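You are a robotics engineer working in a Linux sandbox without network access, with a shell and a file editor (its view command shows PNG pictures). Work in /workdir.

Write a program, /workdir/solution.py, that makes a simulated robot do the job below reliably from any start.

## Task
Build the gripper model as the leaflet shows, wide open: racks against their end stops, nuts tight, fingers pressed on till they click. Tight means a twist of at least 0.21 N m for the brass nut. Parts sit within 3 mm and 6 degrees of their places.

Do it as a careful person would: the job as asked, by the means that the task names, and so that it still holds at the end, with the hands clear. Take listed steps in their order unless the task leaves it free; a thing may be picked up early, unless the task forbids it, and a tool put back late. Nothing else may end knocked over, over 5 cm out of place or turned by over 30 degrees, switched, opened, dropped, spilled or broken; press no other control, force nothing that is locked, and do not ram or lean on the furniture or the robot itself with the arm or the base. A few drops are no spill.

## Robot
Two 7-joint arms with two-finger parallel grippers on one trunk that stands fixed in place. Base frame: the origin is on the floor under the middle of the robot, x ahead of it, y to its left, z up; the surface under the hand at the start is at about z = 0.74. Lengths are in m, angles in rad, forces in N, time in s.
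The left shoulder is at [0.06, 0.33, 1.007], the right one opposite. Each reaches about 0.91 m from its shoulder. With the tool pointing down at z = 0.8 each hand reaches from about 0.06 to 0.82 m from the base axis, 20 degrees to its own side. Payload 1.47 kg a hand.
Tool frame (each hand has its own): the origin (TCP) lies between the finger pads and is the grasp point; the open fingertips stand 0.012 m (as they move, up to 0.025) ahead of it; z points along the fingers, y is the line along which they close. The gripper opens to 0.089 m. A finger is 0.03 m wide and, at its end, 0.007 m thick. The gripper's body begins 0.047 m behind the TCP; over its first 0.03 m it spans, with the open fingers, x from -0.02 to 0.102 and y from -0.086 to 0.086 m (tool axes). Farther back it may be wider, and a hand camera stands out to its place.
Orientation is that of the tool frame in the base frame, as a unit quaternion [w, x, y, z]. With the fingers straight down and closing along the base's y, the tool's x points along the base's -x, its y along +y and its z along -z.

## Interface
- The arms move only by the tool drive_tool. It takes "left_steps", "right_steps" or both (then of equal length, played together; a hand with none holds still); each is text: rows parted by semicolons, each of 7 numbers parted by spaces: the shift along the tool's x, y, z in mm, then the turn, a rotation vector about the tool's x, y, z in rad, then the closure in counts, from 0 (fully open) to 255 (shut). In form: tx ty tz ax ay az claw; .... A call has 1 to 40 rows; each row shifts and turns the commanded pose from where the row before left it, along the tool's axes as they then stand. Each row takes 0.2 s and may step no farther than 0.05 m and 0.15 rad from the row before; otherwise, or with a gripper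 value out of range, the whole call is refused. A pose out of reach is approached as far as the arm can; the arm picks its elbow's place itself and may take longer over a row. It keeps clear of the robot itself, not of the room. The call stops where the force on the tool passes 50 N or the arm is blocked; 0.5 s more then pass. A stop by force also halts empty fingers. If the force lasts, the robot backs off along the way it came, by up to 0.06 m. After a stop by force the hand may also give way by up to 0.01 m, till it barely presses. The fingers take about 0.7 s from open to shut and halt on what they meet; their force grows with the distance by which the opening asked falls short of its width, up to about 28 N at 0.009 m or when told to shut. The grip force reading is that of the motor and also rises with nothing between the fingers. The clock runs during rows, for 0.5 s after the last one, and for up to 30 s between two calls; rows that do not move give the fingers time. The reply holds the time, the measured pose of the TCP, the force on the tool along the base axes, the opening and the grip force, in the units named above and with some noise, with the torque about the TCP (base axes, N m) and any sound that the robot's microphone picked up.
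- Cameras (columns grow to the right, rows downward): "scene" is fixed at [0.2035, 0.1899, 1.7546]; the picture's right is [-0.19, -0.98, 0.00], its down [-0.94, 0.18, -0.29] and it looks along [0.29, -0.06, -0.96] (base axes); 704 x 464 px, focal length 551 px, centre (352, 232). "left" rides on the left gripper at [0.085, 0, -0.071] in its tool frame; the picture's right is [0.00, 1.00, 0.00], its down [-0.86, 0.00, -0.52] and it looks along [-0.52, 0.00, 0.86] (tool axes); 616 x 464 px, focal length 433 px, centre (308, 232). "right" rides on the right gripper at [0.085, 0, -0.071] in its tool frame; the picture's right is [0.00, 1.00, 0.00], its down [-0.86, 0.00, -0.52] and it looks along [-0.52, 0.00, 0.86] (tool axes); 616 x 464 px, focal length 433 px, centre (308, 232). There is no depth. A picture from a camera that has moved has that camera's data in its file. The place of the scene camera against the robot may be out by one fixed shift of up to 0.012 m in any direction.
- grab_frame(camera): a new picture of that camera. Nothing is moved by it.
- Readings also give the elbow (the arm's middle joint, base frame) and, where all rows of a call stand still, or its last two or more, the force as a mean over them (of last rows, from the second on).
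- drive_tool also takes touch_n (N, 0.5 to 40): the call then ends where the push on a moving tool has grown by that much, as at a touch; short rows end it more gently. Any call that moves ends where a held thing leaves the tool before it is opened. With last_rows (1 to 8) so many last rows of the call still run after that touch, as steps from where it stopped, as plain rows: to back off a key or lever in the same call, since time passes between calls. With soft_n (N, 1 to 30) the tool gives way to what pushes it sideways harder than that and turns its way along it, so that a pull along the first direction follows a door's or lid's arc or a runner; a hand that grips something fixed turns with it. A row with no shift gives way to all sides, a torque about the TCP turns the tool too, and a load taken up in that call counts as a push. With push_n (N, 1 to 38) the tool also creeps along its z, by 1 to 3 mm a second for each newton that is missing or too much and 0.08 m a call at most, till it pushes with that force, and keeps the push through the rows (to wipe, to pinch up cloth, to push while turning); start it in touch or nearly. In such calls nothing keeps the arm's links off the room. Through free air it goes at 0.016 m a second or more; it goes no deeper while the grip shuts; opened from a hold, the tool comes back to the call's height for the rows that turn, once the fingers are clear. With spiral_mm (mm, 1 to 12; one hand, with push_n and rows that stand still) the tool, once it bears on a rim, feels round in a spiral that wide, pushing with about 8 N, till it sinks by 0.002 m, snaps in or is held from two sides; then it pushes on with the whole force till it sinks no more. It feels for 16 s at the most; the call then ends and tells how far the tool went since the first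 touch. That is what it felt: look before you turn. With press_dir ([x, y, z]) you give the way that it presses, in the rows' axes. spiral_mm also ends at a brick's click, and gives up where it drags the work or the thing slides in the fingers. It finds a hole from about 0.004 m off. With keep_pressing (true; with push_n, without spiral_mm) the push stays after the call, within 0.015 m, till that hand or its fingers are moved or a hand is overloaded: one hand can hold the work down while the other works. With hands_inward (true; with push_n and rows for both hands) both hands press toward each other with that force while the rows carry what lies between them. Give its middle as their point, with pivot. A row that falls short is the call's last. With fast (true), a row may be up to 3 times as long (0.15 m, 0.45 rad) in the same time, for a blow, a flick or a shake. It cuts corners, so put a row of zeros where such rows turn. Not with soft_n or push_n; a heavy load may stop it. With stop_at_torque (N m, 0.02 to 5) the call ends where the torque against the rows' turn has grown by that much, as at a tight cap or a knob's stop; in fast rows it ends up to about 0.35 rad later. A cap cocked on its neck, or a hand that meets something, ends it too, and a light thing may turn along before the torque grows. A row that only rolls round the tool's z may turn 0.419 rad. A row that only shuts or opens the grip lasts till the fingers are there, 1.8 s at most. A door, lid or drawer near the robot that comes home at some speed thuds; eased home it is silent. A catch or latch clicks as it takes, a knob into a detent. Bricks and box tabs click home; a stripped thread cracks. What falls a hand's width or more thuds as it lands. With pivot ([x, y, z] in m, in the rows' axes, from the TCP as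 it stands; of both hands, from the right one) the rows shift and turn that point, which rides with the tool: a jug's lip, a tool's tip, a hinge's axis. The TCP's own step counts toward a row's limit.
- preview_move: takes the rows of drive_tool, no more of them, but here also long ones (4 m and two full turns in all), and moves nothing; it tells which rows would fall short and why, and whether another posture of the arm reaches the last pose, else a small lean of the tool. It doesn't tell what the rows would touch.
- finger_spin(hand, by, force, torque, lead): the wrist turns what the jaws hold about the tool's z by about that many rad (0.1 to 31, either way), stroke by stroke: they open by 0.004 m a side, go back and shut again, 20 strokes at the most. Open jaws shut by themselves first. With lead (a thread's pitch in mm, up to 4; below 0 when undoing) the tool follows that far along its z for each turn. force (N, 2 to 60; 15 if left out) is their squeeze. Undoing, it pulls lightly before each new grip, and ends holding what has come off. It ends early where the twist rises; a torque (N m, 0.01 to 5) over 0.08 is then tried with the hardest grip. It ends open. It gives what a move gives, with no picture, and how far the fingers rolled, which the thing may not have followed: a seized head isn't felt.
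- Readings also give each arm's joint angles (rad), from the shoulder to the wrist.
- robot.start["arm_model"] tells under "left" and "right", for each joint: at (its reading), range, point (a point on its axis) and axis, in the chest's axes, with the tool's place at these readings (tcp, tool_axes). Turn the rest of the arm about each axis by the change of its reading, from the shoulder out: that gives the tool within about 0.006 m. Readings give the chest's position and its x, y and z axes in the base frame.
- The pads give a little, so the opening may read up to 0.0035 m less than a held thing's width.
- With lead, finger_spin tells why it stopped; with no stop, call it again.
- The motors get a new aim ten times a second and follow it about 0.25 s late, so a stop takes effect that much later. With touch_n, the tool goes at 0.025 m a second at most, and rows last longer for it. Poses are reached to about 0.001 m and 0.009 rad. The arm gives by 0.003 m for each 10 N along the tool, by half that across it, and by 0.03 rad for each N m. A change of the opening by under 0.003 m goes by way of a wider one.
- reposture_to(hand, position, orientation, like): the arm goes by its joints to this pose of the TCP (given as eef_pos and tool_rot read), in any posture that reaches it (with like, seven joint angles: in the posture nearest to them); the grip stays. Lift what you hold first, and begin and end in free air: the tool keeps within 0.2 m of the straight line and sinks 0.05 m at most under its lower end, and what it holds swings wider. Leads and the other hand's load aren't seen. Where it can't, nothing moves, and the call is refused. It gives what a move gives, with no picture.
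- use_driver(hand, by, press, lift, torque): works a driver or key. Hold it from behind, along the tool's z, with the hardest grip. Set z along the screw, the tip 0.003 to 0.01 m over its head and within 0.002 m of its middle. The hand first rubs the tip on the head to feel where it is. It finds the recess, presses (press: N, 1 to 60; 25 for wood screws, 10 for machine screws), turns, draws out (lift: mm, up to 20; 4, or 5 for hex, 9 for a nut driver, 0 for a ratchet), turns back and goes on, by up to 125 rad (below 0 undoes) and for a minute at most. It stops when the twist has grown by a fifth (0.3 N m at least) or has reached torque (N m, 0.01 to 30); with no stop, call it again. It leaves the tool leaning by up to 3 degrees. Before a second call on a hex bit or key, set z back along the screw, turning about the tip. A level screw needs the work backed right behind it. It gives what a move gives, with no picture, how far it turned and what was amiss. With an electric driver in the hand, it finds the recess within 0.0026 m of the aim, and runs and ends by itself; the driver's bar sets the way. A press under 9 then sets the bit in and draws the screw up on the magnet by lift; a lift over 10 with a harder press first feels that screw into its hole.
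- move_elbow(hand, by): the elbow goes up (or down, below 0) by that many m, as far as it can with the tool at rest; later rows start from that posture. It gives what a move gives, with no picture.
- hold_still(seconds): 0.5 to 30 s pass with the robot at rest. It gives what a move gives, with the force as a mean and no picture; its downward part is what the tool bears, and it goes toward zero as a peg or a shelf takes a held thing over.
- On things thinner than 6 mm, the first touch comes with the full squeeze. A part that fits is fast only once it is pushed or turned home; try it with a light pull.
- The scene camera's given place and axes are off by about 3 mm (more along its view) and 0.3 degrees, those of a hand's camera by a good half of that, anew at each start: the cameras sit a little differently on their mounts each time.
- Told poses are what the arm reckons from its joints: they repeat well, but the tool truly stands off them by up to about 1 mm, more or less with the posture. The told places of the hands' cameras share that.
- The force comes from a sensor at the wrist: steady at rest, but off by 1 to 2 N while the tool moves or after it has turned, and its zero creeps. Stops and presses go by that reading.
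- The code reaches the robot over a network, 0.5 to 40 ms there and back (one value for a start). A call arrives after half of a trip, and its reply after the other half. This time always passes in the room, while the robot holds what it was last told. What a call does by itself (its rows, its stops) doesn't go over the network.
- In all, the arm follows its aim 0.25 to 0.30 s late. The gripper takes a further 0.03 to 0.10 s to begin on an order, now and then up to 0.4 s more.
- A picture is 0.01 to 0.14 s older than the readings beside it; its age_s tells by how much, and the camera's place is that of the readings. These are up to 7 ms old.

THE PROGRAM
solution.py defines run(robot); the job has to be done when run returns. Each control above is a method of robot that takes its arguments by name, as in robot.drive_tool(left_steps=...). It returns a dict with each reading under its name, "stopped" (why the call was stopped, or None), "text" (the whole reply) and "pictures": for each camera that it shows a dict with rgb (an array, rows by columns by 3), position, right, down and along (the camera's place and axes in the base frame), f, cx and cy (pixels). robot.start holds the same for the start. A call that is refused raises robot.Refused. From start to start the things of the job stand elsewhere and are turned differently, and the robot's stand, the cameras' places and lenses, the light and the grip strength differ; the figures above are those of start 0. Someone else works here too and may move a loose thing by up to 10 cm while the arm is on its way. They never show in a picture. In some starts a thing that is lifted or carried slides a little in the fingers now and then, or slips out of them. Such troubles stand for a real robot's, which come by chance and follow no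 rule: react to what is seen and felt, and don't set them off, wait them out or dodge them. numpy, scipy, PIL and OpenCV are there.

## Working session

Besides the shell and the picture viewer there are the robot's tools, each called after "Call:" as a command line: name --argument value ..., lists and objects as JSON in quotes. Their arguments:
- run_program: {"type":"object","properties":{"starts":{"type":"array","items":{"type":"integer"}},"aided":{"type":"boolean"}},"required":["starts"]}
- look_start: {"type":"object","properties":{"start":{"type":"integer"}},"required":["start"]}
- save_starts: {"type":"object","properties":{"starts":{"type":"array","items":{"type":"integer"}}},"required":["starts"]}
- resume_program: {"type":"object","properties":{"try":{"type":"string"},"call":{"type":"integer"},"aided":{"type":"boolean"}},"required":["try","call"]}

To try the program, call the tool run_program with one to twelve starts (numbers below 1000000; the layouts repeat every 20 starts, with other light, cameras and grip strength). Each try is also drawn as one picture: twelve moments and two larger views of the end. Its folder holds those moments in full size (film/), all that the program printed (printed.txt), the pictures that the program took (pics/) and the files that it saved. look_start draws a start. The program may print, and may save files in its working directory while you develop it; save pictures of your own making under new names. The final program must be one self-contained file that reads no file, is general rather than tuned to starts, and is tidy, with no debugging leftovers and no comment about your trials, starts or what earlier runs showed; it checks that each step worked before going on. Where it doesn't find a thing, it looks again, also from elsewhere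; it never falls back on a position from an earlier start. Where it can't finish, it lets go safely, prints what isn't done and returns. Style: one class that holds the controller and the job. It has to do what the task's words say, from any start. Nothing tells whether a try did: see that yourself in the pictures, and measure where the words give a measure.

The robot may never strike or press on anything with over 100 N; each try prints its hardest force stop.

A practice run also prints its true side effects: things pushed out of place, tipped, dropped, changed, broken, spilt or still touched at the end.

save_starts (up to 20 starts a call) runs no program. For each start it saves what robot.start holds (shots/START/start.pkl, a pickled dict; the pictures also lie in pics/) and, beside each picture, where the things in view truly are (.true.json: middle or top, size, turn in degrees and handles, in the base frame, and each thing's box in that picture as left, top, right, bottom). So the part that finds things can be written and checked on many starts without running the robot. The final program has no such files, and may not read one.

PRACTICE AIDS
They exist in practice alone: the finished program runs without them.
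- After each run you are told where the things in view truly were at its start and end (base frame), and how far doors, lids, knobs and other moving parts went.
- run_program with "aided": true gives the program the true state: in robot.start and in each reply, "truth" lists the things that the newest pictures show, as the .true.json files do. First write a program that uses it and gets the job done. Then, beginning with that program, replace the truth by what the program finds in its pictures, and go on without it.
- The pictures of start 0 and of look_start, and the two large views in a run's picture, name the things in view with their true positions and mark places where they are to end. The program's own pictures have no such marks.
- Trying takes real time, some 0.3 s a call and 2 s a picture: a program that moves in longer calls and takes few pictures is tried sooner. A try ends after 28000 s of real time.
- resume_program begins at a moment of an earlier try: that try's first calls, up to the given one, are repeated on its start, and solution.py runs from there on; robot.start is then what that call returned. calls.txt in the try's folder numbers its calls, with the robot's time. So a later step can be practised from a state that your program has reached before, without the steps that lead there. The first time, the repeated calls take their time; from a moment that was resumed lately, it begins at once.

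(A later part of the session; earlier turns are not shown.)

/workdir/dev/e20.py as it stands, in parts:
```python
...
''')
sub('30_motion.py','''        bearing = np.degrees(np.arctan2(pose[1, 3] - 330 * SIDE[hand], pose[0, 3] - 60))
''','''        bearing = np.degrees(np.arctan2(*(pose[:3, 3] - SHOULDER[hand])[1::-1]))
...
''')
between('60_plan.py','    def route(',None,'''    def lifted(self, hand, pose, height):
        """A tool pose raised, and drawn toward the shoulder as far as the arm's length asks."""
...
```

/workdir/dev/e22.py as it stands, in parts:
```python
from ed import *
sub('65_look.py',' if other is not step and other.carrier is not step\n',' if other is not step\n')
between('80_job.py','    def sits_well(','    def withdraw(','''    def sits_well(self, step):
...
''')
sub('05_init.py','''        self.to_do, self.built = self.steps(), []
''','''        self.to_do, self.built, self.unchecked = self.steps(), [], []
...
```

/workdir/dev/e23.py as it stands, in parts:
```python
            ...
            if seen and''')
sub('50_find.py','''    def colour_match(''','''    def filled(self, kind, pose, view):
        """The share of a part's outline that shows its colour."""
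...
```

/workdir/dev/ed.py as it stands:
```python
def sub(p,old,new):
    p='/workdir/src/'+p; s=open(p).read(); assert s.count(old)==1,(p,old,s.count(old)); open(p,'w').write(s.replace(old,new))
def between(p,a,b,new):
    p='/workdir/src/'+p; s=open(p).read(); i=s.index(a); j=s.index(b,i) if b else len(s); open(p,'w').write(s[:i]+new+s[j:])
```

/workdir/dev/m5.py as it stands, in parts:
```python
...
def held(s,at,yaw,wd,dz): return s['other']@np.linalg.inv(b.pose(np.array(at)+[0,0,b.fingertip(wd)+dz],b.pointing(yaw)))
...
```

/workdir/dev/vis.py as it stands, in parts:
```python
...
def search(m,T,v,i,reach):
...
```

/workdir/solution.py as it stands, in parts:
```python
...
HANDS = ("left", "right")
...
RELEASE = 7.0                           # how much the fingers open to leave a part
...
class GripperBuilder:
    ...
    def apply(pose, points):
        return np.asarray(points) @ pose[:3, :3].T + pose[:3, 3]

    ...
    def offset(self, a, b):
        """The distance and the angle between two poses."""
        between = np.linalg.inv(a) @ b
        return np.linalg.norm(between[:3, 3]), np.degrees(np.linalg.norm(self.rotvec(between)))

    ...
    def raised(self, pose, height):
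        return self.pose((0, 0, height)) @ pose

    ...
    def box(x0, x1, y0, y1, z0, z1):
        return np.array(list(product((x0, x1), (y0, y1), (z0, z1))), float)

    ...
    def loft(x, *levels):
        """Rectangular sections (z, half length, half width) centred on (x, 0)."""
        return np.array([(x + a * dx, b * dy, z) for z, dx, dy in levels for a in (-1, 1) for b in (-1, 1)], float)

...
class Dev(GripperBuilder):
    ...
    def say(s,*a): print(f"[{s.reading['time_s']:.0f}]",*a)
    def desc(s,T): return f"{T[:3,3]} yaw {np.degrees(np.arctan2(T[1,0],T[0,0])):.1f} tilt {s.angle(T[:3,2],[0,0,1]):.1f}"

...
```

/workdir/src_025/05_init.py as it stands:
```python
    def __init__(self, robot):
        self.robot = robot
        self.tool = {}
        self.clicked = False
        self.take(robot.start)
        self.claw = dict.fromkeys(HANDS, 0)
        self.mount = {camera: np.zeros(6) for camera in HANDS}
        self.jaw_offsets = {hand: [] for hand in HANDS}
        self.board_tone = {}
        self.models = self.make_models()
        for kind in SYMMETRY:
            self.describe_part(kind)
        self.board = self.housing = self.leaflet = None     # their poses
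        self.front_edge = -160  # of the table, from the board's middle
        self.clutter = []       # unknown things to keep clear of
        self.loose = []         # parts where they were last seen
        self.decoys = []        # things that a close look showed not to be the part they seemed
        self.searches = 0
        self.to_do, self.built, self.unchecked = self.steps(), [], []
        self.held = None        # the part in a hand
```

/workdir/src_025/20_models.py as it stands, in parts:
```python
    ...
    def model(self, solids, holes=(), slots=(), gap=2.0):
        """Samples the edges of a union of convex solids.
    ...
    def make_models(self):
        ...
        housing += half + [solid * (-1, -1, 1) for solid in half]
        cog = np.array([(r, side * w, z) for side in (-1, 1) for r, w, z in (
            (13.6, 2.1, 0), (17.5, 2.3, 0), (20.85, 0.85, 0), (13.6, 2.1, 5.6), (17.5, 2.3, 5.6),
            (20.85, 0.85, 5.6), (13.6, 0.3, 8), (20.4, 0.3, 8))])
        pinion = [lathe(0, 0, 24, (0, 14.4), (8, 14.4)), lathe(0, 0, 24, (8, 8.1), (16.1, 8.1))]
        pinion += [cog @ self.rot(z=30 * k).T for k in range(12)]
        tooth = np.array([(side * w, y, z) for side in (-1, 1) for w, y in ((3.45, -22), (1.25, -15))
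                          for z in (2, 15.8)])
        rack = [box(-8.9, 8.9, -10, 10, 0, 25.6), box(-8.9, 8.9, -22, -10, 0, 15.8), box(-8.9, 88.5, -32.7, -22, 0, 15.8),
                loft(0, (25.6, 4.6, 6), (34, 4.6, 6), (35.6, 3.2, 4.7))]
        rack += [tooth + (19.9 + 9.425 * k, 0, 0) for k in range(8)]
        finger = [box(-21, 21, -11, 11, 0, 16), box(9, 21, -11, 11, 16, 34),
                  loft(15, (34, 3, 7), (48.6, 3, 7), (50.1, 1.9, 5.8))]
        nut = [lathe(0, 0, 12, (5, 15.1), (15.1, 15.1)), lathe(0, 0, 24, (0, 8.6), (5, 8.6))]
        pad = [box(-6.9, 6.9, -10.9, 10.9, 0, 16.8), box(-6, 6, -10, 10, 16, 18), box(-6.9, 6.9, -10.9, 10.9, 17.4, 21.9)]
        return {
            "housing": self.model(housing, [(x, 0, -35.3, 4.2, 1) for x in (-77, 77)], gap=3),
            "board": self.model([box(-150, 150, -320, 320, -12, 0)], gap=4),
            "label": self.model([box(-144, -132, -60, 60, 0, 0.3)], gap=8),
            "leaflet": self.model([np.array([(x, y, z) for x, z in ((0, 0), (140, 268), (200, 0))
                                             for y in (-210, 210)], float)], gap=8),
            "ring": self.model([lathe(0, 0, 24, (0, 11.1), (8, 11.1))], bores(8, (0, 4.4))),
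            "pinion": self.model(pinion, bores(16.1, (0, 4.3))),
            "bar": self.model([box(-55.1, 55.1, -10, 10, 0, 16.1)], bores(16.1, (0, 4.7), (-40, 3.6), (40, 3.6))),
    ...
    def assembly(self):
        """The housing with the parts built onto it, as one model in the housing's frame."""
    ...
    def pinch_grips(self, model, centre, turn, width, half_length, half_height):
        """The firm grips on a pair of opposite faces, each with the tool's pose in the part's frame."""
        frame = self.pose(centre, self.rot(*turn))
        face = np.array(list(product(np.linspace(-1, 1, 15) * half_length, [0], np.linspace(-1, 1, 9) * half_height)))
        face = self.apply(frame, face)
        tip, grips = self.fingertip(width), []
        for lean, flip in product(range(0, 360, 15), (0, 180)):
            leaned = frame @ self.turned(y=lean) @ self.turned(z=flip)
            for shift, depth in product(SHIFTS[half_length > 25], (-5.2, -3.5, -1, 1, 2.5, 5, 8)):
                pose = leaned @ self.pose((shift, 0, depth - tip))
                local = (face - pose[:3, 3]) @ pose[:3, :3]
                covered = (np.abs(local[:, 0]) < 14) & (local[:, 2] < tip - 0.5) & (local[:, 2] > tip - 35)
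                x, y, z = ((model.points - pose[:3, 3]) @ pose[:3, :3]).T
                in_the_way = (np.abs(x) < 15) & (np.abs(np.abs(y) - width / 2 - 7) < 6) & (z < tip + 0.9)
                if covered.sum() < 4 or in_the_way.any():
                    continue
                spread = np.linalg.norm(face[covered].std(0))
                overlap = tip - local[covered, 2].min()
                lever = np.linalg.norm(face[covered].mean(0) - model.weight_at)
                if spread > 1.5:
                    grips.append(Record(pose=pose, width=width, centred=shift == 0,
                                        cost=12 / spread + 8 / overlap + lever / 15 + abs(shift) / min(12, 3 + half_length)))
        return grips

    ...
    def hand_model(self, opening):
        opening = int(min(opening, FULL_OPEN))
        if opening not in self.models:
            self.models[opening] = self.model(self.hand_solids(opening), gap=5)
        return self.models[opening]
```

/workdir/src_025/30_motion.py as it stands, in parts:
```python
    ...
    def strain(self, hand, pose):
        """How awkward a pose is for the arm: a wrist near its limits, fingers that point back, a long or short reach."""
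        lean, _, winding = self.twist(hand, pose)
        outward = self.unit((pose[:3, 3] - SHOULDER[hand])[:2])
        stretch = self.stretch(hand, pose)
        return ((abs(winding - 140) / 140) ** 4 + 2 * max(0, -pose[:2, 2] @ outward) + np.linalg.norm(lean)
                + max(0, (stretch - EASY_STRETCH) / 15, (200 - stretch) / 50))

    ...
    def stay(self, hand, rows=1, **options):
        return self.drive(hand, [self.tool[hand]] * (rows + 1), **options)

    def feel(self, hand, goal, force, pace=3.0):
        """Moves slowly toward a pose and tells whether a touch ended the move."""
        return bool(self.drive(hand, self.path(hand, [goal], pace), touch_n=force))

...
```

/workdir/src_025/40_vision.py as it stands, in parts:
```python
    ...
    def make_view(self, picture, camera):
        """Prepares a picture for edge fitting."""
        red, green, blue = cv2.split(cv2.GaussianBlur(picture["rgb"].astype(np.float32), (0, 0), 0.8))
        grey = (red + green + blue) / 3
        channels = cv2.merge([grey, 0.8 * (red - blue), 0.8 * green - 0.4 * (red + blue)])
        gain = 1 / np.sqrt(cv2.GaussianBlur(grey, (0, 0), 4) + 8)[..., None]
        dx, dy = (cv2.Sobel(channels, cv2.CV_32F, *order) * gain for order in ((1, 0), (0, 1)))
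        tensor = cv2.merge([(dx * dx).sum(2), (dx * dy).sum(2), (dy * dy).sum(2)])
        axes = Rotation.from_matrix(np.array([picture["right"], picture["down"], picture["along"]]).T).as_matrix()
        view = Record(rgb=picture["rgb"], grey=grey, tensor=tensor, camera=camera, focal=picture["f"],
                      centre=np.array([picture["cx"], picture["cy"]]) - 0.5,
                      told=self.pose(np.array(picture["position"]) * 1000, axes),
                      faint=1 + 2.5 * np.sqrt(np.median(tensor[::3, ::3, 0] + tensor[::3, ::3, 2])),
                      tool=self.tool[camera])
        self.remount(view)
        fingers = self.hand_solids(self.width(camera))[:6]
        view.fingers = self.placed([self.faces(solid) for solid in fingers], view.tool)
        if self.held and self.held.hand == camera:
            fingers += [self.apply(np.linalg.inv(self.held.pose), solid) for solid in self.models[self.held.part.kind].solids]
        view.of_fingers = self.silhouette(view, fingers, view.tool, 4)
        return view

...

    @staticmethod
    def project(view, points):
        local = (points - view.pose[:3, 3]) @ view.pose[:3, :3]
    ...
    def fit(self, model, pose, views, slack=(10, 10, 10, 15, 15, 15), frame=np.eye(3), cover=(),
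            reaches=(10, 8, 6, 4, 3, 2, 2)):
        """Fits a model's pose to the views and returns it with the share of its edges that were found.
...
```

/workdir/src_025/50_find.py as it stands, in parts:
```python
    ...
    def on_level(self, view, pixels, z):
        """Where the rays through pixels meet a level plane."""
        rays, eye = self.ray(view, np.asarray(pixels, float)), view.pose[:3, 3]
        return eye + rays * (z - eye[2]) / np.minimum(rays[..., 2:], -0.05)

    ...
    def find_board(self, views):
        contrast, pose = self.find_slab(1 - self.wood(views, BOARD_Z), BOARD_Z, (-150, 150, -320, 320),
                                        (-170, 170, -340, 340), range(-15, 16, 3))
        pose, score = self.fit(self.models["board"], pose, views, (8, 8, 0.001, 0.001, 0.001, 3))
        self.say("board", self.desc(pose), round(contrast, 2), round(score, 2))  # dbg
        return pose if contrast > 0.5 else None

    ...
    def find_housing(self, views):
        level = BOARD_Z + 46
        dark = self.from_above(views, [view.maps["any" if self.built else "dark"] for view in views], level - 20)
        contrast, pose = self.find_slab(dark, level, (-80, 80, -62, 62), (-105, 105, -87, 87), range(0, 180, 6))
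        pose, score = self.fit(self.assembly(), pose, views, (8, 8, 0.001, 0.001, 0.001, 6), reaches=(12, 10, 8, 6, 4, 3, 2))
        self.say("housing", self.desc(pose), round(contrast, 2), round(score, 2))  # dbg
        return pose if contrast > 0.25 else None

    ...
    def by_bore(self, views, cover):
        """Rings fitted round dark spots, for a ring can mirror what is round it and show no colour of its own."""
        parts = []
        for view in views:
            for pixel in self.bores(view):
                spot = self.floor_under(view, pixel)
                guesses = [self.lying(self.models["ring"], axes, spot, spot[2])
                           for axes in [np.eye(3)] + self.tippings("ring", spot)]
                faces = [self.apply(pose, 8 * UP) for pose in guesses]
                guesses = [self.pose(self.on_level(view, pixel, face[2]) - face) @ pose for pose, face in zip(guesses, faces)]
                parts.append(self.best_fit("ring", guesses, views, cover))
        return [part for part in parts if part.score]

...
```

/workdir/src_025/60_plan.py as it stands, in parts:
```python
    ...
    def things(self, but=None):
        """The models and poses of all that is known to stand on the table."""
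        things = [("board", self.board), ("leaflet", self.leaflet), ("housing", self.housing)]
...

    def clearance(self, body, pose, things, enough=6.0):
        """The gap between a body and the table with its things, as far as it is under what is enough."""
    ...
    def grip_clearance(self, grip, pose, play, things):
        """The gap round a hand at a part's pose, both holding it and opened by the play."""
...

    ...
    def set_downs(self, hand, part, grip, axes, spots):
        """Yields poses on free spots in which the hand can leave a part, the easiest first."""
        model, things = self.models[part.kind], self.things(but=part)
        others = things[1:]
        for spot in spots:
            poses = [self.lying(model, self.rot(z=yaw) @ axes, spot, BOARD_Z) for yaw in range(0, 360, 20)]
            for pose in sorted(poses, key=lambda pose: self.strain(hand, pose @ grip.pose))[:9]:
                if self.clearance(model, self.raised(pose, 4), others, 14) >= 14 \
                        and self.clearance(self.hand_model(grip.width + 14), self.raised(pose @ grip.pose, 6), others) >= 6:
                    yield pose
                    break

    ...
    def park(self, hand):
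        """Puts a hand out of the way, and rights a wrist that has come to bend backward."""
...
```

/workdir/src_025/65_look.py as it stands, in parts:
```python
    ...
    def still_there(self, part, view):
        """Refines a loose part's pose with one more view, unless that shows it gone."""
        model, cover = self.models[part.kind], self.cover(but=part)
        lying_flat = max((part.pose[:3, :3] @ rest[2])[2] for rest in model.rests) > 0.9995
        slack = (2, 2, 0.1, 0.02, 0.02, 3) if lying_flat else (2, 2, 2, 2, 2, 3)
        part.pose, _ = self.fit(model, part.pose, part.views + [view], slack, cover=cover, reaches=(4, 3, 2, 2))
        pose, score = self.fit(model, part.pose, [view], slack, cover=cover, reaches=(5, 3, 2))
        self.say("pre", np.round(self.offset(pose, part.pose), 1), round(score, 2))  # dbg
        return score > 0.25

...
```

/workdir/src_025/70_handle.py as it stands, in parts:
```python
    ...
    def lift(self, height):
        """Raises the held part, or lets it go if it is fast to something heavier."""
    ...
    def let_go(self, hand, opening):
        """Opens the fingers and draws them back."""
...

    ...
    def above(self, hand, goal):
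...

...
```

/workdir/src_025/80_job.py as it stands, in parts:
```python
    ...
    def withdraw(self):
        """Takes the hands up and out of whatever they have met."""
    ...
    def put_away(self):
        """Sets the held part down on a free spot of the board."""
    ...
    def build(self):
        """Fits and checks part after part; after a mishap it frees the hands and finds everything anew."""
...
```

```bash
cd /workdir; cat src/70_handle.py src/80_job.py src/90_run.py; cat dev/build.py dev/x_common.py
```

```text
    # ------------------------------------------------------------------ handling

    def pick(self, plan):
        """Grips a part, after a last look at it from just above."""
        hand, part, grip = plan.hand, plan.part, plan.grip
        self.rate(part.kind, grip, 1)
        self.set_opening(hand, grip.width + plan.play)
        self.travel(hand, plan.tool @ self.pose((0, 0, -45)))
        if not self.still_there(part, self.look(hand)):
            raise RuntimeError(f"the {part.kind} has moved")
        tool = part.pose @ grip.pose @ self.pose((0, -self.jaw_offset(hand), 0))
        self.reach_down(hand, tool, part.kind)
        self.set_opening(hand, 0)
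        self.say("gripped", round(self.width(hand), 1), "of", grip.width, "off", (np.linalg.inv(tool) @ self.tool[hand])[:3, 3], self.force(hand))  # dbg
        if not -2.5 < self.width(hand) - grip.width < 1.6:
            self.let_go(hand, grip.width + plan.play)
            raise RuntimeError(f"the fingers did not close well on the {part.kind}")
        self.rate(part.kind, grip, -1)
        missed = np.linalg.inv(tool) @ self.tool[hand]
        taken = grip.pose @ self.pose((missed[0, 3], -self.jaw_offset(hand), missed[2, 3]))
        self.loose = [other for other in self.loose if other is not part]
        self.held = Record(hand=hand, part=part, width=grip.width, planned=grip.pose, taken=taken, pose=taken)

    def rate(self, kind, grip, cost):
        """Adds to the cost of the grips like this one; it stays on them where the grip fails."""
        for other in self.models[kind].grips:
            if other.width == grip.width and self.angle(other.pose[:3, 2], grip.pose[:3, 2]) < 20:
                other.cost += cost

    def reach_down(self, hand, tool, kind):
        """Brings the open fingers round a part, feeling a second time where they seem to meet something."""
        for force in (5, 7):
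            if not self.feel(hand, tool, force, pace=5) or self.offset(self.tool[hand], tool)[0] < 2.5:
                return
            self.say("met", (np.linalg.inv(tool) @ self.tool[hand])[:3, 3], self.force(hand), self.reading[hand + "_torque"], self.sounds())  # dbg
            self.move(hand, self.tool[hand] @ self.pose((0, 0, -4)), pace=4)
        raise RuntimeError(f"the fingers met something on their way to the {kind}")

    def is_fast(self, hand):
        """Pulls lightly on what a hand holds, twice, and tells whether it stays where it is."""
        start = self.tool[hand]
        fast = all(self.feel(hand, self.raised(start, 8), 5, pace=1) and self.above(hand, start) < 3.5 for _ in range(2))
        self.say("pull", fast, (self.tool[hand] - start)[:3, 3], self.force(hand))  # dbg
        return fast

    def lift(self, height):
        """Raises the held part, or lets it go if it is fast to something heavier."""
        held = self.held
        start = self.tool[held.hand]
        if self.is_fast(held.hand):
            self.let_go(held.hand, held.width + RELEASE)
            raise RuntimeError(f"the {held.part.kind} is stuck")
        self.move(held.hand, self.raised(start, height), pace=10)

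    def jaw_offset(self, hand):
        """Where along the tool's y the camera has seen the middle of the jaws."""
        return np.median(self.jaw_offsets[hand] or [0])

    def holds(self):
        return self.width(self.held.hand) > self.held.width - 3

    def let_go(self, hand, opening):
        """Opens the fingers and draws them back."""
        self.set_opening(hand, opening)
        self.held = None
        self.move(hand, self.tool[hand] @ self.pose((0, 0, -35)), pace=8)

    def look_past(self):
        """Takes a view with the hand that holds a part, and finds how the part sits in the fingers now."""
        held = self.held
        if not self.holds():
            raise RuntimeError(f"the {held.part.kind} slipped out")
        view, model = self.look(held.hand), self.models[held.part.kind]
        tool = view.tool
        guess = tool @ np.linalg.inv(held.taken)
        pose, score = self.fit(model, guess, [view], (1.5, 1, 0.7, 0.05, 0.1, 0.3), tool, reaches=(6, 4, 3, 2, 2))
        slid, better = self.fit(model, guess, [view], (5, 1, 5, 0.05, 8, 0.3), tool, reaches=(16, 12, 8, 6, 4, 3, 2, 2))
        self.say("hold", (pose - guess)[:3, 3] @ tool[:3, :3], round(score, 2), "free", (slid - guess)[:3, 3] @ tool[:3, :3], np.degrees(self.rotvec(slid @ np.linalg.inv(guess))) @ tool[:3, :3], round(better, 2))  # dbg
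        held.pose = held.taken
        if better > max(score + 0.1, 0.3) and self.moved(model, slid, guess) > 2.5:
            held.pose = held.taken = np.linalg.inv(slid) @ tool
        elif score > 0.35 and self.moved(model, pose, guess) > 2.2:
            held.pose = held.taken = np.linalg.inv(pose) @ tool
        elif score > 0.35 and held.part.kind != "pad":
            shift = (pose - guess)[:3, 3] @ tool[:3, :3]
            held.pose = np.linalg.inv(self.pose(tool[:3, :3] @ (shift * (-0.35, 0, -0.35))) @ pose) @ tool
            self.jaw_offsets[held.hand].append((np.linalg.inv(held.pose) @ held.planned)[1, 3])
        view.fingers += self.placed(model.planes, tool @ np.linalg.inv(held.pose))
        return view

    def moved(self, model, pose, other):
        """How far a part's corners lie apart in two poses, at the most."""
        return np.linalg.norm(self.apply(pose, model.corners) - self.apply(other, model.corners), axis=1).max()

    def set_down(self, pose):
        """Leaves the held part standing at a pose on the board."""
        held = self.held
        hand = held.hand
        self.travel(hand, self.raised(pose @ held.pose, 22))
        self.look_past()
        self.move(hand, self.raised(pose @ held.pose, 7), pace=10)
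        self.feel(hand, self.raised(pose @ held.pose, -4), 2.5, pace=1.2)
        self.say("set down", (self.tool[hand] - pose @ held.pose)[:3, 3], self.force(hand))  # dbg
        held.part.pose = pose
        self.loose.insert(0, held.part)
        self.let_go(hand, held.width + 14)

    def hover(self, step, heights, aim):
        """Brings the held part just over its seat by sight and returns the tool's pose at the seat."""
        held, views = self.held, []
        hand, rise, shift = held.hand, step.entry - step.seat[2, 3], self.pose((*aim, 0))

        def over(height):
            return self.housing @ self.raised(step.seat @ step.symmetry, rise + height) @ held.pose @ shift

        for height in heights:
            if height > 20:
                self.travel(hand, over(height))
            else:
                self.move(hand, over(height), pace=15)
            views.append(self.look_past())
            if not self.track_housing(views):
                raise RuntimeError("the housing is not where it was")
            self.follow_carrier(step, views)
        self.move(hand, over(3), pace=3)
        self.say("hover", (self.tool[hand] - over(3))[:3, 3])  # dbg
        return over(-rise)

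    def above(self, hand, goal):
        return self.tool[hand][2, 3] - goal[2, 3]

    def sink(self, hand, goal, force):
        """Lowers the tool toward a pose, and a little beyond, until it meets a force; tells what height is left."""
        start = self.raised(goal, self.above(hand, goal) - 1)
        self.drive(hand, self.path(hand, [start, self.raised(goal, -2 - 0.35 * force)], 2.5), touch_n=force)
        self.say("sink", force, (self.tool[hand] - goal)[:3, 3], self.force(hand), self.reading[hand + "_torque"], self.sounds())  # dbg
        for _ in range(3):
            if self.force(hand)[2] > 2.5:
                self.drive(hand, [np.eye(4), self.pose((0, 0, -0.3 * self.force(hand)[2]))])
                self.say("eased", (self.tool[hand] - goal)[:3, 3], self.force(hand))  # dbg
        return self.above(hand, goal)

    def here(self, hand, goal):
        """A goal moved sideways to where the tool is."""
        return self.raised(self.tool[hand], -self.above(hand, goal))

    def insert(self, step):
        """Brings the gripped part onto its seat, looking again and then feeling for the way where it catches.

        A part that is already fast there is only pressed on.
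        """
        hand, rise, force = self.held.hand, step.entry - step.seat[2, 3], PUSH.get(step.kind, 8)
        goal = self.housing @ step.seat @ step.symmetry @ self.held.pose
        if np.linalg.norm((goal - self.tool[hand])[:2, 3]) < 4 and self.is_fast(hand):
            self.sink(hand, self.here(hand, goal), force)
            return self.here(hand, goal)
        self.lift(20)
        for attempt, aim in enumerate(AIMS if step.kind in PUSH else AIMS[:4]):
            goal = self.hover(step, (9,) if attempt else (36, 9), aim)
            left = self.sink(hand, goal, force)
            if left > SEATED and step.kind not in PUSH and (attempt or left < rise - 3):
                stop = self.stay(hand, 3, push_n=9, spiral_mm=min(1.5 + attempt, 3.5))
                self.say("spiral", (self.tool[hand] - goal)[:3, 3], stop)  # dbg
                left = self.sink(hand, self.here(hand, goal), force)
            if not self.holds():
                raise RuntimeError(f"the {step.kind} slipped out")
            if left < rise + 3 and self.bites(hand) if step.kind == "nut" else left < SEATED:
                return self.here(hand, goal)
            self.move(hand, self.raised(self.here(hand, goal), max(rise, left) + 4), pace=4)
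        raise RuntimeError(f"the {step.kind} does not go onto its seat")

    def bites(self, hand):
        """Turns a nut a little on its stud and tells by a light pull whether it has caught the thread."""
        start = self.tool[hand]
        self.drive(hand, self.path(hand, [start @ self.turned(z=50)]), push_n=3)
        if self.is_fast(hand):
            return True
        self.move(hand, self.raised(start, self.above(hand, start)))
        return False

    def grip_low(self, goal):
        """Moves the fingers down a nut on its stud, so that they keep it while it spins; returns the new goal."""
        held = self.held
        drop = self.apply(held.pose, self.fingertip(held.width) * UP)[2] - 2.5
        if drop < 1:
            return goal
        self.set_opening(held.hand, held.width + RELEASE)
        self.feel(held.hand, self.raised(self.tool[held.hand], -drop), 3, pace=1)
        self.set_opening(held.hand, 0)
        held.pose = held.taken = self.raised(held.pose, -drop)
        self.say("lower grip", round(drop, 1), self.width(held.hand), self.force(held.hand))  # dbg
        return self.raised(goal, -drop)

    def screw_on(self, hand, goal):
        """Spins a nut down its stud and tightens it; one that does not run down is undone again."""
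        held, self.held = self.held, None
        rolled = 0
        for _ in range(4):
            stop = str(self.take(self.robot.finger_spin(hand=hand, by=31, lead=PITCH, torque=TIGHT)))
            rolled += self.reading["fingers rolled"]
            self.say("spin", (self.tool[hand] - goal)[:3, 3], self.force(hand), self.sounds())  # dbg
            if "torque asked for" in stop or "nothing" in stop or self.above(hand, goal) < -3:
                break
        if "torque asked for" in stop and (rolled > 26 or self.above(hand, goal) < 3.5):
            return
        for _ in range(0 if "nothing" in stop else 4):
            self.take(self.robot.finger_spin(hand=hand, by=-31, lead=-PITCH, force=40))
            self.say("undo", (self.tool[hand] - goal)[:3, 3], self.width(hand), self.sounds())  # dbg
            if self.width(hand) < held.width + 1.6:
                self.held = held
                break
        else:
            self.let_go(hand, held.width + RELEASE)
        raise RuntimeError("the nut did not run down its stud")

    def click_on(self, hand, goal):
        """Presses a finger down until it is heard to click, or else is felt to hold."""
        for force in (24, 32, 38):
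            if not self.clicked:
                self.sink(hand, goal, force)
        if not self.clicked and not self.is_fast(hand):
            raise RuntimeError("the finger did not click")

    def push_to_stop(self, hand, step):
        """Slides the rack under the held part outward against its end stop."""
        outward = -(self.housing @ step.seat)[:3, 0]
        start = self.tool[hand]
        self.feel(hand, self.pose((max(self.slide(step), 0) + 4) * outward + 0.6 * UP) @ start, 3, pace=0.7)
        self.say("pushed", round((self.tool[hand] - start)[:3, 3] @ outward, 1), round(self.force(hand) @ outward, 1), self.sounds())  # dbg

    def slide(self, step):
        """How far a sliding part sits inward of its place."""
        return (np.linalg.inv(step.place) @ step.seat)[0, 3] * (step.kind in SLIDING)

    def push_again(self, step):
        """Takes hold of a built part once more to push its rack against the end stop."""
        hand, width = step.held.hand, step.held.width
        tool = self.housing @ step.seat @ step.symmetry @ step.held.pose
        self.park(OTHER[hand])
        self.set_opening(hand, width + RELEASE + 3)
        self.travel(hand, self.raised(tool, 35))
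        self.reach_down(hand, self.raised(tool, 1), step.kind)
        self.set_opening(hand, 0)
        self.push_to_stop(hand, step)
        self.let_go(hand, width + RELEASE)

    def sounds(self):  # dbg
        return [line[:300] for line in self.reading["text"].split("\n") if not line.startswith(("left", "right", "chest", "time_s")) and "as was asked" not in line]  # dbg

    # ----------------------------------------------------------------------- job

    def steps(self):
        """The leaflet's steps: a part, its place on the housing, and the height at which it first meets something."""
        steps = []
        for kind, count, at, yaw, entry in (
                ("ring", 1, (0, 0, 0), 0, 22.5), ("pinion", 1, (0, 0, 8), -0.7, 22.5),
                ("bar", 2, (0, STUD_Y, 0), 0, 32.2), ("rack", 2, (-53.6, 0.2, 0), 0, 16),
                ("cover", 1, (0, 0, 16), 90, 32.2), ("nut", 2, (0, STUD_Y, 24), 0, 32.2),
                ("finger", 2, (-42.6, 0.2, 26), 0, 35.6), ("pad", 2, (-27.6, 0.2, 60), 0, 76)):
            carriers = [step for step in steps if step.kind == {"finger": "rack", "pad": "finger"}.get(kind)]
            for k in range(count):
                place = self.turned(z=180 * k) @ self.pose(at, self.rot(z=yaw))
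                steps.append(Record(kind=kind, place=place, entry=entry, carrier=carriers and carriers[k], failures=0,
                                    seat=place @ self.pose((STOP_GAP * (kind == "rack"), 0, 0))))
        return steps

    def find(self, kind):
        """A loose part of a kind, seen from close by."""
        for least in (0.45, 0.42, 0.38, 0.34, 0.34):
            for part in [part for part in self.loose if part.kind == kind][:1]:
                if self.inspect(self.hands_for(part)[0], part, least - 0.03):
                    return part
                self.decoys.append(part)
            self.search_again(least)
        raise LookupError(f"no {kind} was found")

    def take_for(self, step):
        """Grips a part so that it can go to its seat, after setting it down otherwise where that is needed."""
        for count in range(5):
            part = self.find(step.kind)
            hands = self.hands_for(part)[::-1 if step.failures % 3 == 2 else 1]
            known = part.kind != "pad" or self.find_slot(hands[0], part)
            ways = (False, True) if count == 0 and step.failures in (3, 6) else (True, False)
            for direct, hand in product(ways if known else (False,), hands):
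                self.park(OTHER[hand])
                plan = self.plan_direct(hand, part, step) if direct else self.plan_regrip(hand, part)
                if plan:
                    break
            else:
                break
            self.say("direct" if direct else "regrip", hand, self.apply(plan.grip.pose, [0, 0, self.fingertip(plan.grip.width)]), plan.grip.width, plan.play, "lean", round(self.angle(plan.tool[:3, 2], -UP)), "to", self.desc(plan.goal))  # dbg
            self.pick(plan)
            if direct:
                return np.linalg.inv(self.housing @ step.seat) @ plan.goal
            self.lift(20)
            self.set_down(plan.goal)
        raise RuntimeError(f"there is no good grip on the {step.kind}")

    def sits_well(self, step):
        """Looks whether a built part is on its seat, a second time from elsewhere if it does not seem so."""
        hand = step.held.hand
        for again in (False, True):
            near = self.offset(self.tool[hand], self.housing)[0] < 150 and not again
            views = [self.look(hand)] if near else self.close_views(hand, (self.housing @ step.seat)[:3, 3], [])
            seen = views and self.track_housing(views)
            self.follow_carrier(step, views)
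            seat, score = self.measure(step, views, (0, 4, 8) if step.kind == "rack" else (0,))
            astray = (np.linalg.inv(step.seat) @ seat)[:2, 3] * (step.kind != "rack", 1)
            if seen and step.kind == "pad":
                score = (score + self.filled("pad", self.housing @ seat, self.colour(views[0]))) / 2
            if seen and score > 0.35 and np.linalg.norm(astray) < 2.4:
                step.seat = step.seat if step.kind == "pad" else seat
                return True
        return False

    def check(self, step):
        """Sees that a part sits on its seat with its rack at the end stop, and pushes that there again if not."""
        for most in (1.2, 1.5, 2.4):
            if not self.sits_well(step) and step.kind not in ("nut", "finger"):
                self.built, self.unchecked = [other for other in self.built if other is not step], []
                self.to_do.insert(0, step)
                raise RuntimeError(f"the {step.kind} is not on its seat")
            self.say("slide", step.kind, round(self.slide(step), 1))  # dbg
            if self.slide(step) < most:
                del self.unchecked[0]
                return
            self.push_again(step)
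        raise RuntimeError("a rack does not stay at its end stop")

    def fit_part(self, step):
        """Does one step of the leaflet."""
        step.symmetry = self.take_for(step)
        step.held = self.held
        hand = self.held.hand
        self.clicked = False
        goal = self.insert(step)
        if step.kind == "nut":
            self.screw_on(hand, self.grip_low(goal))
        if step.kind == "finger":
            self.click_on(hand, goal)
        if step.kind in SLIDING:
            self.push_to_stop(hand, step)
        self.built.append(self.to_do.pop(0))
        self.unchecked = [step] + ([] if self.to_do else [self.built[-2]])
        self.let_go(hand, step.held.width + RELEASE)

    def withdraw(self):
        """Takes the hands up and out of whatever they have met."""
        if self.held and not self.holds():
            self.held = None
        for hand in HANDS:
            tool = self.tool[hand]
            if tool[2, 3] < 920 and self.held and self.held.hand == hand:
                self.lift(45)
            elif tool[2, 3] < 900:
                self.follow(hand, [tool @ self.pose((0, 0, -45))], pace=8)

    def put_away(self):
        """Sets the held part down on a free spot of the board."""
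        held, model = self.held, self.models[self.held.part.kind]
        self.park(OTHER[held.hand])
        for rest in sorted(model.rests, key=lambda rest: (rest @ held.pose[:3, 2])[2])[:2]:
            for pose in self.set_downs(held.hand, held.part, held, rest, self.free_spots(held.hand, held.part)):
                if self.reaches(held.hand, [self.lifted(held.hand, pose @ held.pose, 70), pose @ held.pose]):
                    return self.set_down(pose)
        raise RuntimeError(f"there is no room to set the {held.part.kind} down")

    def build(self):
        """Fits and checks part after part; after a mishap it frees the hands and finds everything anew."""
        self.set_up()
        mishap = False
        while self.unchecked or self.to_do:
            step = (self.unchecked + self.to_do)[0]
            try:
                if mishap:
                    self.withdraw()
                    self.search_again()
                if self.held:
                    self.put_away()
                if self.unchecked:
                    self.check(step)
                    self.say("DONE", step.kind)  # dbg
                else:
                    self.fit_part(step)
                mishap = False
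            except (RuntimeError, self.robot.Refused) as trouble:
                mishap = True
                step.failures += 1
                if step.failures == 8:
                    raise
                print(f"Trying again: {trouble}.")

    def run(self):
        """Does the job, or as much of it as can be done, and leaves the hands empty and clear."""
        try:
            self.build()
            print("The gripper model is built.")
        except (LookupError, RuntimeError, self.robot.Refused) as trouble:
            undone = ", ".join(step.kind for step in self.unchecked + self.to_do)
            print(f"Stopped: {trouble}. Not done: {undone}.")
        try:
            self.withdraw()
            if self.held:
                self.put_away()
            for hand in HANDS:
                self.park(hand)
        except (RuntimeError, self.robot.Refused) as trouble:
            print(f"The hands could not be cleared: {trouble}.")


def run(robot):
    GripperBuilder(robot).run()
import sys,glob
src=''.join(open(f).read() for f in sorted(glob.glob('/workdir/src/[0-9]*.py')))
for f in sys.argv[1:]: src+='\n'+open(f).read()
open('/workdir/solution.py','w').write(src)
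compile(src,'solution.py','exec')
import pickle
np.set_printoptions(precision=2,suppress=True,linewidth=170)
NAMES={'gripper housing':'housing','thrust ring':'ring','pinion':'pinion','guide bar':'bar','gear rack':'rack','cover plate':'cover','brass nut':'nut','gripper finger':'finger','finger pad':'pad'}
class Dev(GripperBuilder):
    def __init__(s,robot):
        s.shots=[]; s.truths={}; super().__init__(robot); s.note(robot.start)
    def note(s,o):
        for t in o.get('truth') or []: s.truths[(t['name'],tuple(t['centre']))]=t
        s.last_truth=o.get('truth') or []
    def look(s,hand,tag=None):
        import sys
        o=s.robot.grab_frame(camera=hand); s.note(o)
        s.shots.append(dict(tag=tag or [n for n in [f.name for f in __import__('traceback').extract_stack()][-2::-1] if n not in('look_at','look_from','close_views','look_past','<genexpr>','<listcomp>')][0]+' '+getattr(s,'what',''),cam=hand,pic=o['pictures'][hand],tool=s.tool.get(hand),width=s.width(hand) if hand in HANDS else 0,mount=s.mount[hand].copy(),truth=o.get('truth'),time=s.reading['time_s'],
            housing=s.housing,board=s.board,built=[dict(kind=t.kind,seat=t.seat) for t in s.built],loose=[(p.kind,p.pose) for p in s.loose],held=s.held and (s.held.part.kind,s.held.pose),leaflet=s.leaflet,edge=s.front_edge,tone=dict(s.board_tone)))
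        return s.make_view(o['pictures'][hand],hand)
    def true_pose(s,t):
        k=NAMES[t['name']]; c=np.array(t['centre'])*1000
        R=s.rot(z=t['yaw']+(90 if k=='cover' else 0))
        return s.pose(c-R@s.models[k].middle,R)
    def save(s): pickle.dump(s.shots,open('shots.pkl','wb'))
    def say(s,*a): print(f"[{s.reading['time_s']:.0f}]",*a)
    def desc(s,T): return f"{T[:3,3]} yaw {np.degrees(np.arctan2(T[1,0],T[0,0])):.1f} tilt {s.angle(T[:3,2],[0,0,1]):.1f}"
```

```bash
cd /workdir; cat dev/ed.py; cat > dev/final.py <<'EOF'
import glob,ast,re,sys
src=''.join(open(f).read() for f in sorted(glob.glob('/workdir/src/[0-9]*.py')))
src=''.join(l for l in src.splitlines(True) if not l.rstrip().endswith('# dbg'))
src=re.sub(r'\n\n\n(    # ---)',r'\n\n\1',src)
open('/workdir/solution.py','w').write(src)
tree=ast.parse(src)
for i,l in enumerate(src.splitlines(),1):
    if len(l)>120: print('long',i,len(l),l.strip()[:70])
    if l!=l.rstrip(): print('trailing',i)
    if re.search(r'\b(say|desc|sounds|truth|dbg)\(|dbg|truth',l): print('dbg?',i,l)
loads={n.id for n in ast.walk(tree) if isinstance(n,ast.Name) and isinstance(n.ctx,ast.Load)}
attrs_l={n.attr for n in ast.walk(tree) if isinstance(n,ast.Attribute) and isinstance(n.ctx,ast.Load)}
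attrs_s={n.attr for n in ast.walk(tree) if isinstance(n,ast.Attribute) and isinstance(n.ctx,ast.Store)}
kw={k.arg for n in ast.walk(tree) if isinstance(n,ast.Call) and getattr(n.func,'id','')=='Record' for k in n.keywords if k.arg}
print('attrs never read',(attrs_s|kw)-attrs_l)
for n in tree.body:
    if isinstance(n,ast.Assign):
        for t in ast.walk(n):
            if isinstance(t,ast.Name) and isinstance(t.ctx,ast.Store) and t.id not in loads: print('unused const',t.id)
    if isinstance(n,(ast.Import,ast.ImportFrom)):
        for a in n.names:
            if (a.asname or a.name) not in loads: print('unused import',a.name)
cls=[n for n in tree.body if isinstance(n,ast.ClassDef)][0]
meths={f.name for f in cls.body if isinstance(f,ast.FunctionDef)}
selfl={n.attr for n in ast.walk(tree) if isinstance(n,ast.Attribute) and getattr(n.value,'id','')=='self' and isinstance(n.ctx,ast.Load)}
print('undefined self attrs',selfl-meths-attrs_s)
for f in cls.body:
    if isinstance(f,ast.FunctionDef):
        if f.name not in attrs_l and f.name!='__init__': print('unused method',f.name)
        st={n.id for n in ast.walk(f) if isinstance(n,ast.Name) and isinstance(n.ctx,ast.Store)}|{a.arg for a in f.args.args}
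        ld={n.id for n in ast.walk(f) if isinstance(n,ast.Name) and isinstance(n.ctx,ast.Load)}
        u=st-ld-{'_'}
        if u: print('unused in',f.name,u)
print(len(src.splitlines()),'lines')
EOF
python3 dev/final.py; sed -n 1,12p runs/026_start77/calls.txt | cut -c1-200; ls runs/026_start77
```

```text
def sub(p,old,new):
    p='/workdir/src/'+p; s=open(p).read(); assert s.count(old)==1,(p,old,s.count(old)); open(p,'w').write(s.replace(old,new))
def between(p,a,b,new):
    p='/workdir/src/'+p; s=open(p).read(); i=s.index(a); j=s.index(b,i) if b else len(s); open(p,'w').write(s[:i]+new+s[j:])
long 263 122 rack = [box(-8.9, 8.9, -10, 10, 0, 25.6), box(-8.9, 8.9, -22, -10, 0, 
long 269 122 pad = [box(-6.9, 6.9, -10.9, 10.9, 0, 16.8), box(-6, 6, -10, 10, 16, 1
long 355 125 cost=12 / spread + 8 / overlap + lever / 15 + abs(shift) / min(12, 3 +
long 420 121 """How awkward a pose is for the arm: a wrist near its limits, fingers
long 529 126 fingers += [self.apply(np.linalg.inv(self.held.pose), solid) for solid
long 768 125 pose, score = self.fit(self.assembly(), pose, views, (8, 8, 0.001, 0.0
long 941 126 guesses = [self.pose(self.on_level(view, pixel, face[2]) - face) @ pos
long 1047 122 if self.grip_clearance(grip, part.pose, play, things) > 0.9 and self.c
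long 1105 124 and self.clearance(self.hand_model(grip.width + 14), self.raised(pose 
long 1422 121 fast = all(self.feel(hand, self.raised(start, 8), 5, pace=1) and self.
attrs never read set()
undefined self attrs set()
unused in find_board {'score'}
unused in find_housing {'score'}
unused in still_there {'pose'}
unused in insert {'stop'}
unused in slide {'self'}
1775 lines
1 8.8 s drive_tool
2 8.9 s preview_move
3 15.3 s drive_tool
4 15.3 s grab_frame
5 18.5 s drive_tool
6 18.5 s preview_move
7 21.1 s drive_tool
8 21.1 s grab_frame
9 21.5 s preview_move
10 23.5 s drive_tool
11 23.5 s grab_frame
12 23.5 s preview_move
calls.txt
film
film.png
pics
printed.txt
shots.pkl
solution.py
```

```bash
cd /workdir/dev; cat > e_final.py <<'EOF'
from ed import sub,between
sub('20_models.py','''        rack = [box(-8.9, 8.9, -10, 10, 0, 25.6), box(-8.9, 8.9, -22, -10, 0, 15.8), box(-8.9, 88.5, -32.7, -22, 0, 15.8),
                loft(0, (25.6, 4.6, 6), (34, 4.6, 6), (35.6, 3.2, 4.7))]''','''        rack = [box(-8.9, 8.9, -10, 10, 0, 25.6), box(-8.9, 8.9, -22, -10, 0, 15.8),
                box(-8.9, 88.5, -32.7, -22, 0, 15.8), loft(0, (25.6, 4.6, 6), (34, 4.6, 6), (35.6, 3.2, 4.7))]''')
sub('20_models.py','''box(-6, 6, -10, 10, 16, 18), box(-6.9, 6.9, -10.9, 10.9, 17.4, 21.9)]''','''box(-6, 6, -10, 10, 16, 18),
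               box(-6.9, 6.9, -10.9, 10.9, 17.4, 21.9)]''')
sub('20_models.py','''                    grips.append(Record(pose=pose, width=width, centred=shift == 0,
                                        cost=12 / spread + 8 / overlap + lever / 15 + abs(shift) / min(12, 3 + half_length)))''','''                    cost = 12 / spread + 8 / overlap + lever / 15 + abs(shift) / min(12, 3 + half_length)
                    grips.append(Record(pose=pose, width=width, centred=shift == 0, cost=cost))''')
sub('30_motion.py','"""How awkward a pose is for the arm: a wrist near its limits, fingers that point back, a long or short reach."""','"""How awkward a pose is: a wrist near its limits, fingers that point back, a long or a short reach."""')
sub('40_vision.py','''            fingers += [self.apply(np.linalg.inv(self.held.pose), solid) for solid in self.models[self.held.part.kind].solids]''','''            in_tool = np.linalg.inv(self.held.pose)
            fingers += [self.apply(in_tool, solid) for solid in self.models[self.held.part.kind].solids]''')
sub('50_find.py','''        pose, score = self.fit(self.assembly(), pose, views, (8, 8, 0.001, 0.001, 0.001, 6), reaches=(12, 10, 8, 6, 4, 3, 2))
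        self.say("housing", self.desc(pose), round(contrast, 2), round(score, 2))  # dbg''','''        pose, _ = self.fit(self.assembly(), pose, views, (8, 8, 0.001, 0.001, 0.001, 6),
                           reaches=(12, 10, 8, 6, 4, 3, 2))
        self.say("housing", self.desc(pose), round(contrast, 2), round(_, 2))  # dbg''')
sub('50_find.py','''        pose, score = self.fit(self.models["board"], pose, views, (8, 8, 0.001, 0.001, 0.001, 3))
        self.say("board", self.desc(pose), round(contrast, 2), round(score, 2))  # dbg''','''        pose, _ = self.fit(self.models["board"], pose, views, (8, 8, 0.001, 0.001, 0.001, 3))
        self.say("board", self.desc(pose), round(contrast, 2), round(_, 2))  # dbg''')
sub('50_find.py','''                guesses = [self.pose(self.on_level(view, pixel, face[2]) - face) @ pose for pose, face in zip(guesses, faces)]''','''                guesses = [self.pose(self.on_level(view, pixel, face[2]) - face) @ pose
                           for pose, face in zip(guesses, faces)]''')
sub('60_plan.py','''                if self.grip_clearance(grip, part.pose, play, things) > 0.9 and self.clearance(wide, tool, itself) > 0.9 \\
''','''                if self.grip_clearance(grip, part.pose, play, things) > 0.9 \\
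                        and self.clearance(wide, tool, itself) > 0.9 \\
''')
sub('60_plan.py','''        others = things[1:]
''','''        others, opened = things[1:], self.hand_model(grip.width + 14)
''')
sub('60_plan.py','self.clearance(self.hand_model(grip.width + 14), self.raised(pose @ grip.pose, 6), others)','self.clearance(opened, self.raised(pose @ grip.pose, 6), others)')
sub('65_look.py','''        pose, score = self.fit(model, part.pose, [view], slack, cover=cover, reaches=(5, 3, 2))
        self.say("pre", np.round(self.offset(pose, part.pose), 1), round(score, 2))  # dbg''','''        _, score = self.fit(model, part.pose, [view], slack, cover=cover, reaches=(5, 3, 2))
        self.say("pre", np.round(self.offset(_, part.pose), 1), round(score, 2))  # dbg''')
between('70_handle.py','        fast = all(self.feel(','    def lift(','''        return all(self.feel(hand, self.raised(start, 8), 5, pace=1) and self.above(hand, start) < 3.5
                   for _ in range(2))

''')
sub('70_handle.py','''                stop = self.stay(hand, 3, push_n=9, spiral_mm=min(1.5 + attempt, 3.5))
                self.say("spiral", (self.tool[hand] - goal)[:3, 3], stop)  # dbg''','''                self.stay(hand, 3, push_n=9, spiral_mm=min(1.5 + attempt, 3.5))
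                self.say("spiral", (self.tool[hand] - goal)[:3, 3], self.reading.get("stopped"))  # dbg''')
sub('70_handle.py','''    def slide(self, step):''','''    @staticmethod
    def slide(step):''')
sub('70_handle.py','''        self.let_go(hand, width + RELEASE)

    def sounds''','''        self.let_go(hand, width + RELEASE)
    # dbg
    def sounds''')
sub('05_init.py','''        self.tool = {}
''','''        self.troubles = (RuntimeError, ValueError, cv2.error, robot.Refused)
        self.tool = {}
''')
sub('80_job.py','''        for rest in sorted(model.rests, key=lambda rest: (rest @ held.pose[:3, 2])[2])[:2]:
''','''        hanging = (self.tool[held.hand] @ np.linalg.inv(held.pose))[:3, :3]
        for rest in sorted(model.rests, key=lambda rest: (rest @ held.pose[:3, 2])[2])[:2] + [hanging]:
''')
sub('80_job.py','''                    self.say("DONE", step.kind)  # dbg
''','''                    print(f"The {step.kind} is in its place.")
''')
sub('80_job.py','''            except (RuntimeError, self.robot.Refused) as trouble:
                mishap = True''','''            except self.troubles as trouble:
                mishap = True''')
between('80_job.py','    def run(self):',None,'''    def clear_hands(self):
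        """Leaves the hands empty and out of the way, and tells whether that worked."""
        for _ in range(3):
            with suppress(*self.troubles):
                self.withdraw()
                if self.held:
                    self.put_away()
                for hand in HANDS:
                    self.park(hand)
                return True
        return False

    def run(self):
        """Does the job, or as much of it as can be done."""
        try:
            self.build()
            print("The gripper model is built.")
        except (LookupError, *self.troubles) as trouble:
            undone = ", ".join(step.kind for step in self.unchecked + self.to_do)
            print(f"Stopped: {trouble}. Not done: {undone}.")
        if not self.clear_hands():
            print("The hands could not be cleared.")
''')
EOF
python3 e_final.py && cd .. && python3 dev/final.py && python3 - <<'EOF'
import re
s=open('/workdir/solution.py').read()
print([ (i,l) for i,l in enumerate(s.splitlines(),1) if '#' in l and '---' not in l and i>68])
print(len(re.findall(r'\n\n\n',s)))
EOF
tail -60 solution.py; cat dev/x_full.py; grep -n "DONE" dev/*.py | head
```

```text
attrs never read set()
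undefined self attrs set()
1790 lines
[(72, '# Sideways places of the fingers on a short face and on a long one.'), (92, '        self.board = self.housing = self.leaflet = None     # their poses'), (93, "        self.front_edge = -160  # of the table, from the board's middle"), (94, '        self.clutter = []       # unknown things to keep clear of'), (95, '        self.loose = []         # parts where they were last seen'), (96, '        self.decoys = []        # things that a close look showed not to be the part they seemed'), (99, '        self.held = None        # the part in a hand')]
2
        held, model = self.held, self.models[self.held.part.kind]
        self.park(OTHER[held.hand])
        hanging = (self.tool[held.hand] @ np.linalg.inv(held.pose))[:3, :3]
        for rest in sorted(model.rests, key=lambda rest: (rest @ held.pose[:3, 2])[2])[:2] + [hanging]:
            for pose in self.set_downs(held.hand, held.part, held, rest, self.free_spots(held.hand, held.part)):
                if self.reaches(held.hand, [self.lifted(held.hand, pose @ held.pose, 70), pose @ held.pose]):
                    return self.set_down(pose)
        raise RuntimeError(f"there is no room to set the {held.part.kind} down")

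    def build(self):
        """Fits and checks part after part; after a mishap it frees the hands and finds everything anew."""
        self.set_up()
        mishap = False
        while self.unchecked or self.to_do:
            step = (self.unchecked + self.to_do)[0]
            try:
                if mishap:
                    self.withdraw()
                    self.search_again()
                if self.held:
                    self.put_away()
                if self.unchecked:
                    self.check(step)
                    print(f"The {step.kind} is in its place.")
                else:
                    self.fit_part(step)
                mishap = False
            except self.troubles as trouble:
                mishap = True
                step.failures += 1
                if step.failures == 8:
                    raise
                print(f"Trying again: {trouble}.")

    def clear_hands(self):
        """Leaves the hands empty and out of the way, and tells whether that worked."""
        for _ in range(3):
            with suppress(*self.troubles):
                self.withdraw()
                if self.held:
                    self.put_away()
                for hand in HANDS:
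                    self.park(hand)
                return True
        return False

    def run(self):
        """Does the job, or as much of it as can be done."""
        try:
            self.build()
            print("The gripper model is built.")
        except (LookupError, *self.troubles) as trouble:
            undone = ", ".join(step.kind for step in self.unchecked + self.to_do)
            print(f"Stopped: {trouble}. Not done: {undone}.")
        if not self.clear_hands():
            print("The hands could not be cleared.")


def run(robot):
    GripperBuilder(robot).run()
def run(robot):
    b=Dev(robot)
    try: b.run()
    finally: b.save()
dev/e22.py:65:                    self.say("DONE", step.kind)  # dbg
dev/e_final.py:55:sub('80_job.py','''                    self.say("DONE", step.kind)  # dbg
dev/sol_016.py:1497:        self.say("DONE", step.kind, fast)  # dbg
dev/stats.py:9:        if w[1]=='DONE':
```

```bash
cd /workdir; rm -rf src_027; cp -r src src_027; cp solution.py dev/final_027.py; md5sum solution.py
```

```text
f597933411467e6ebca42c19ca5e3862  solution.py
```

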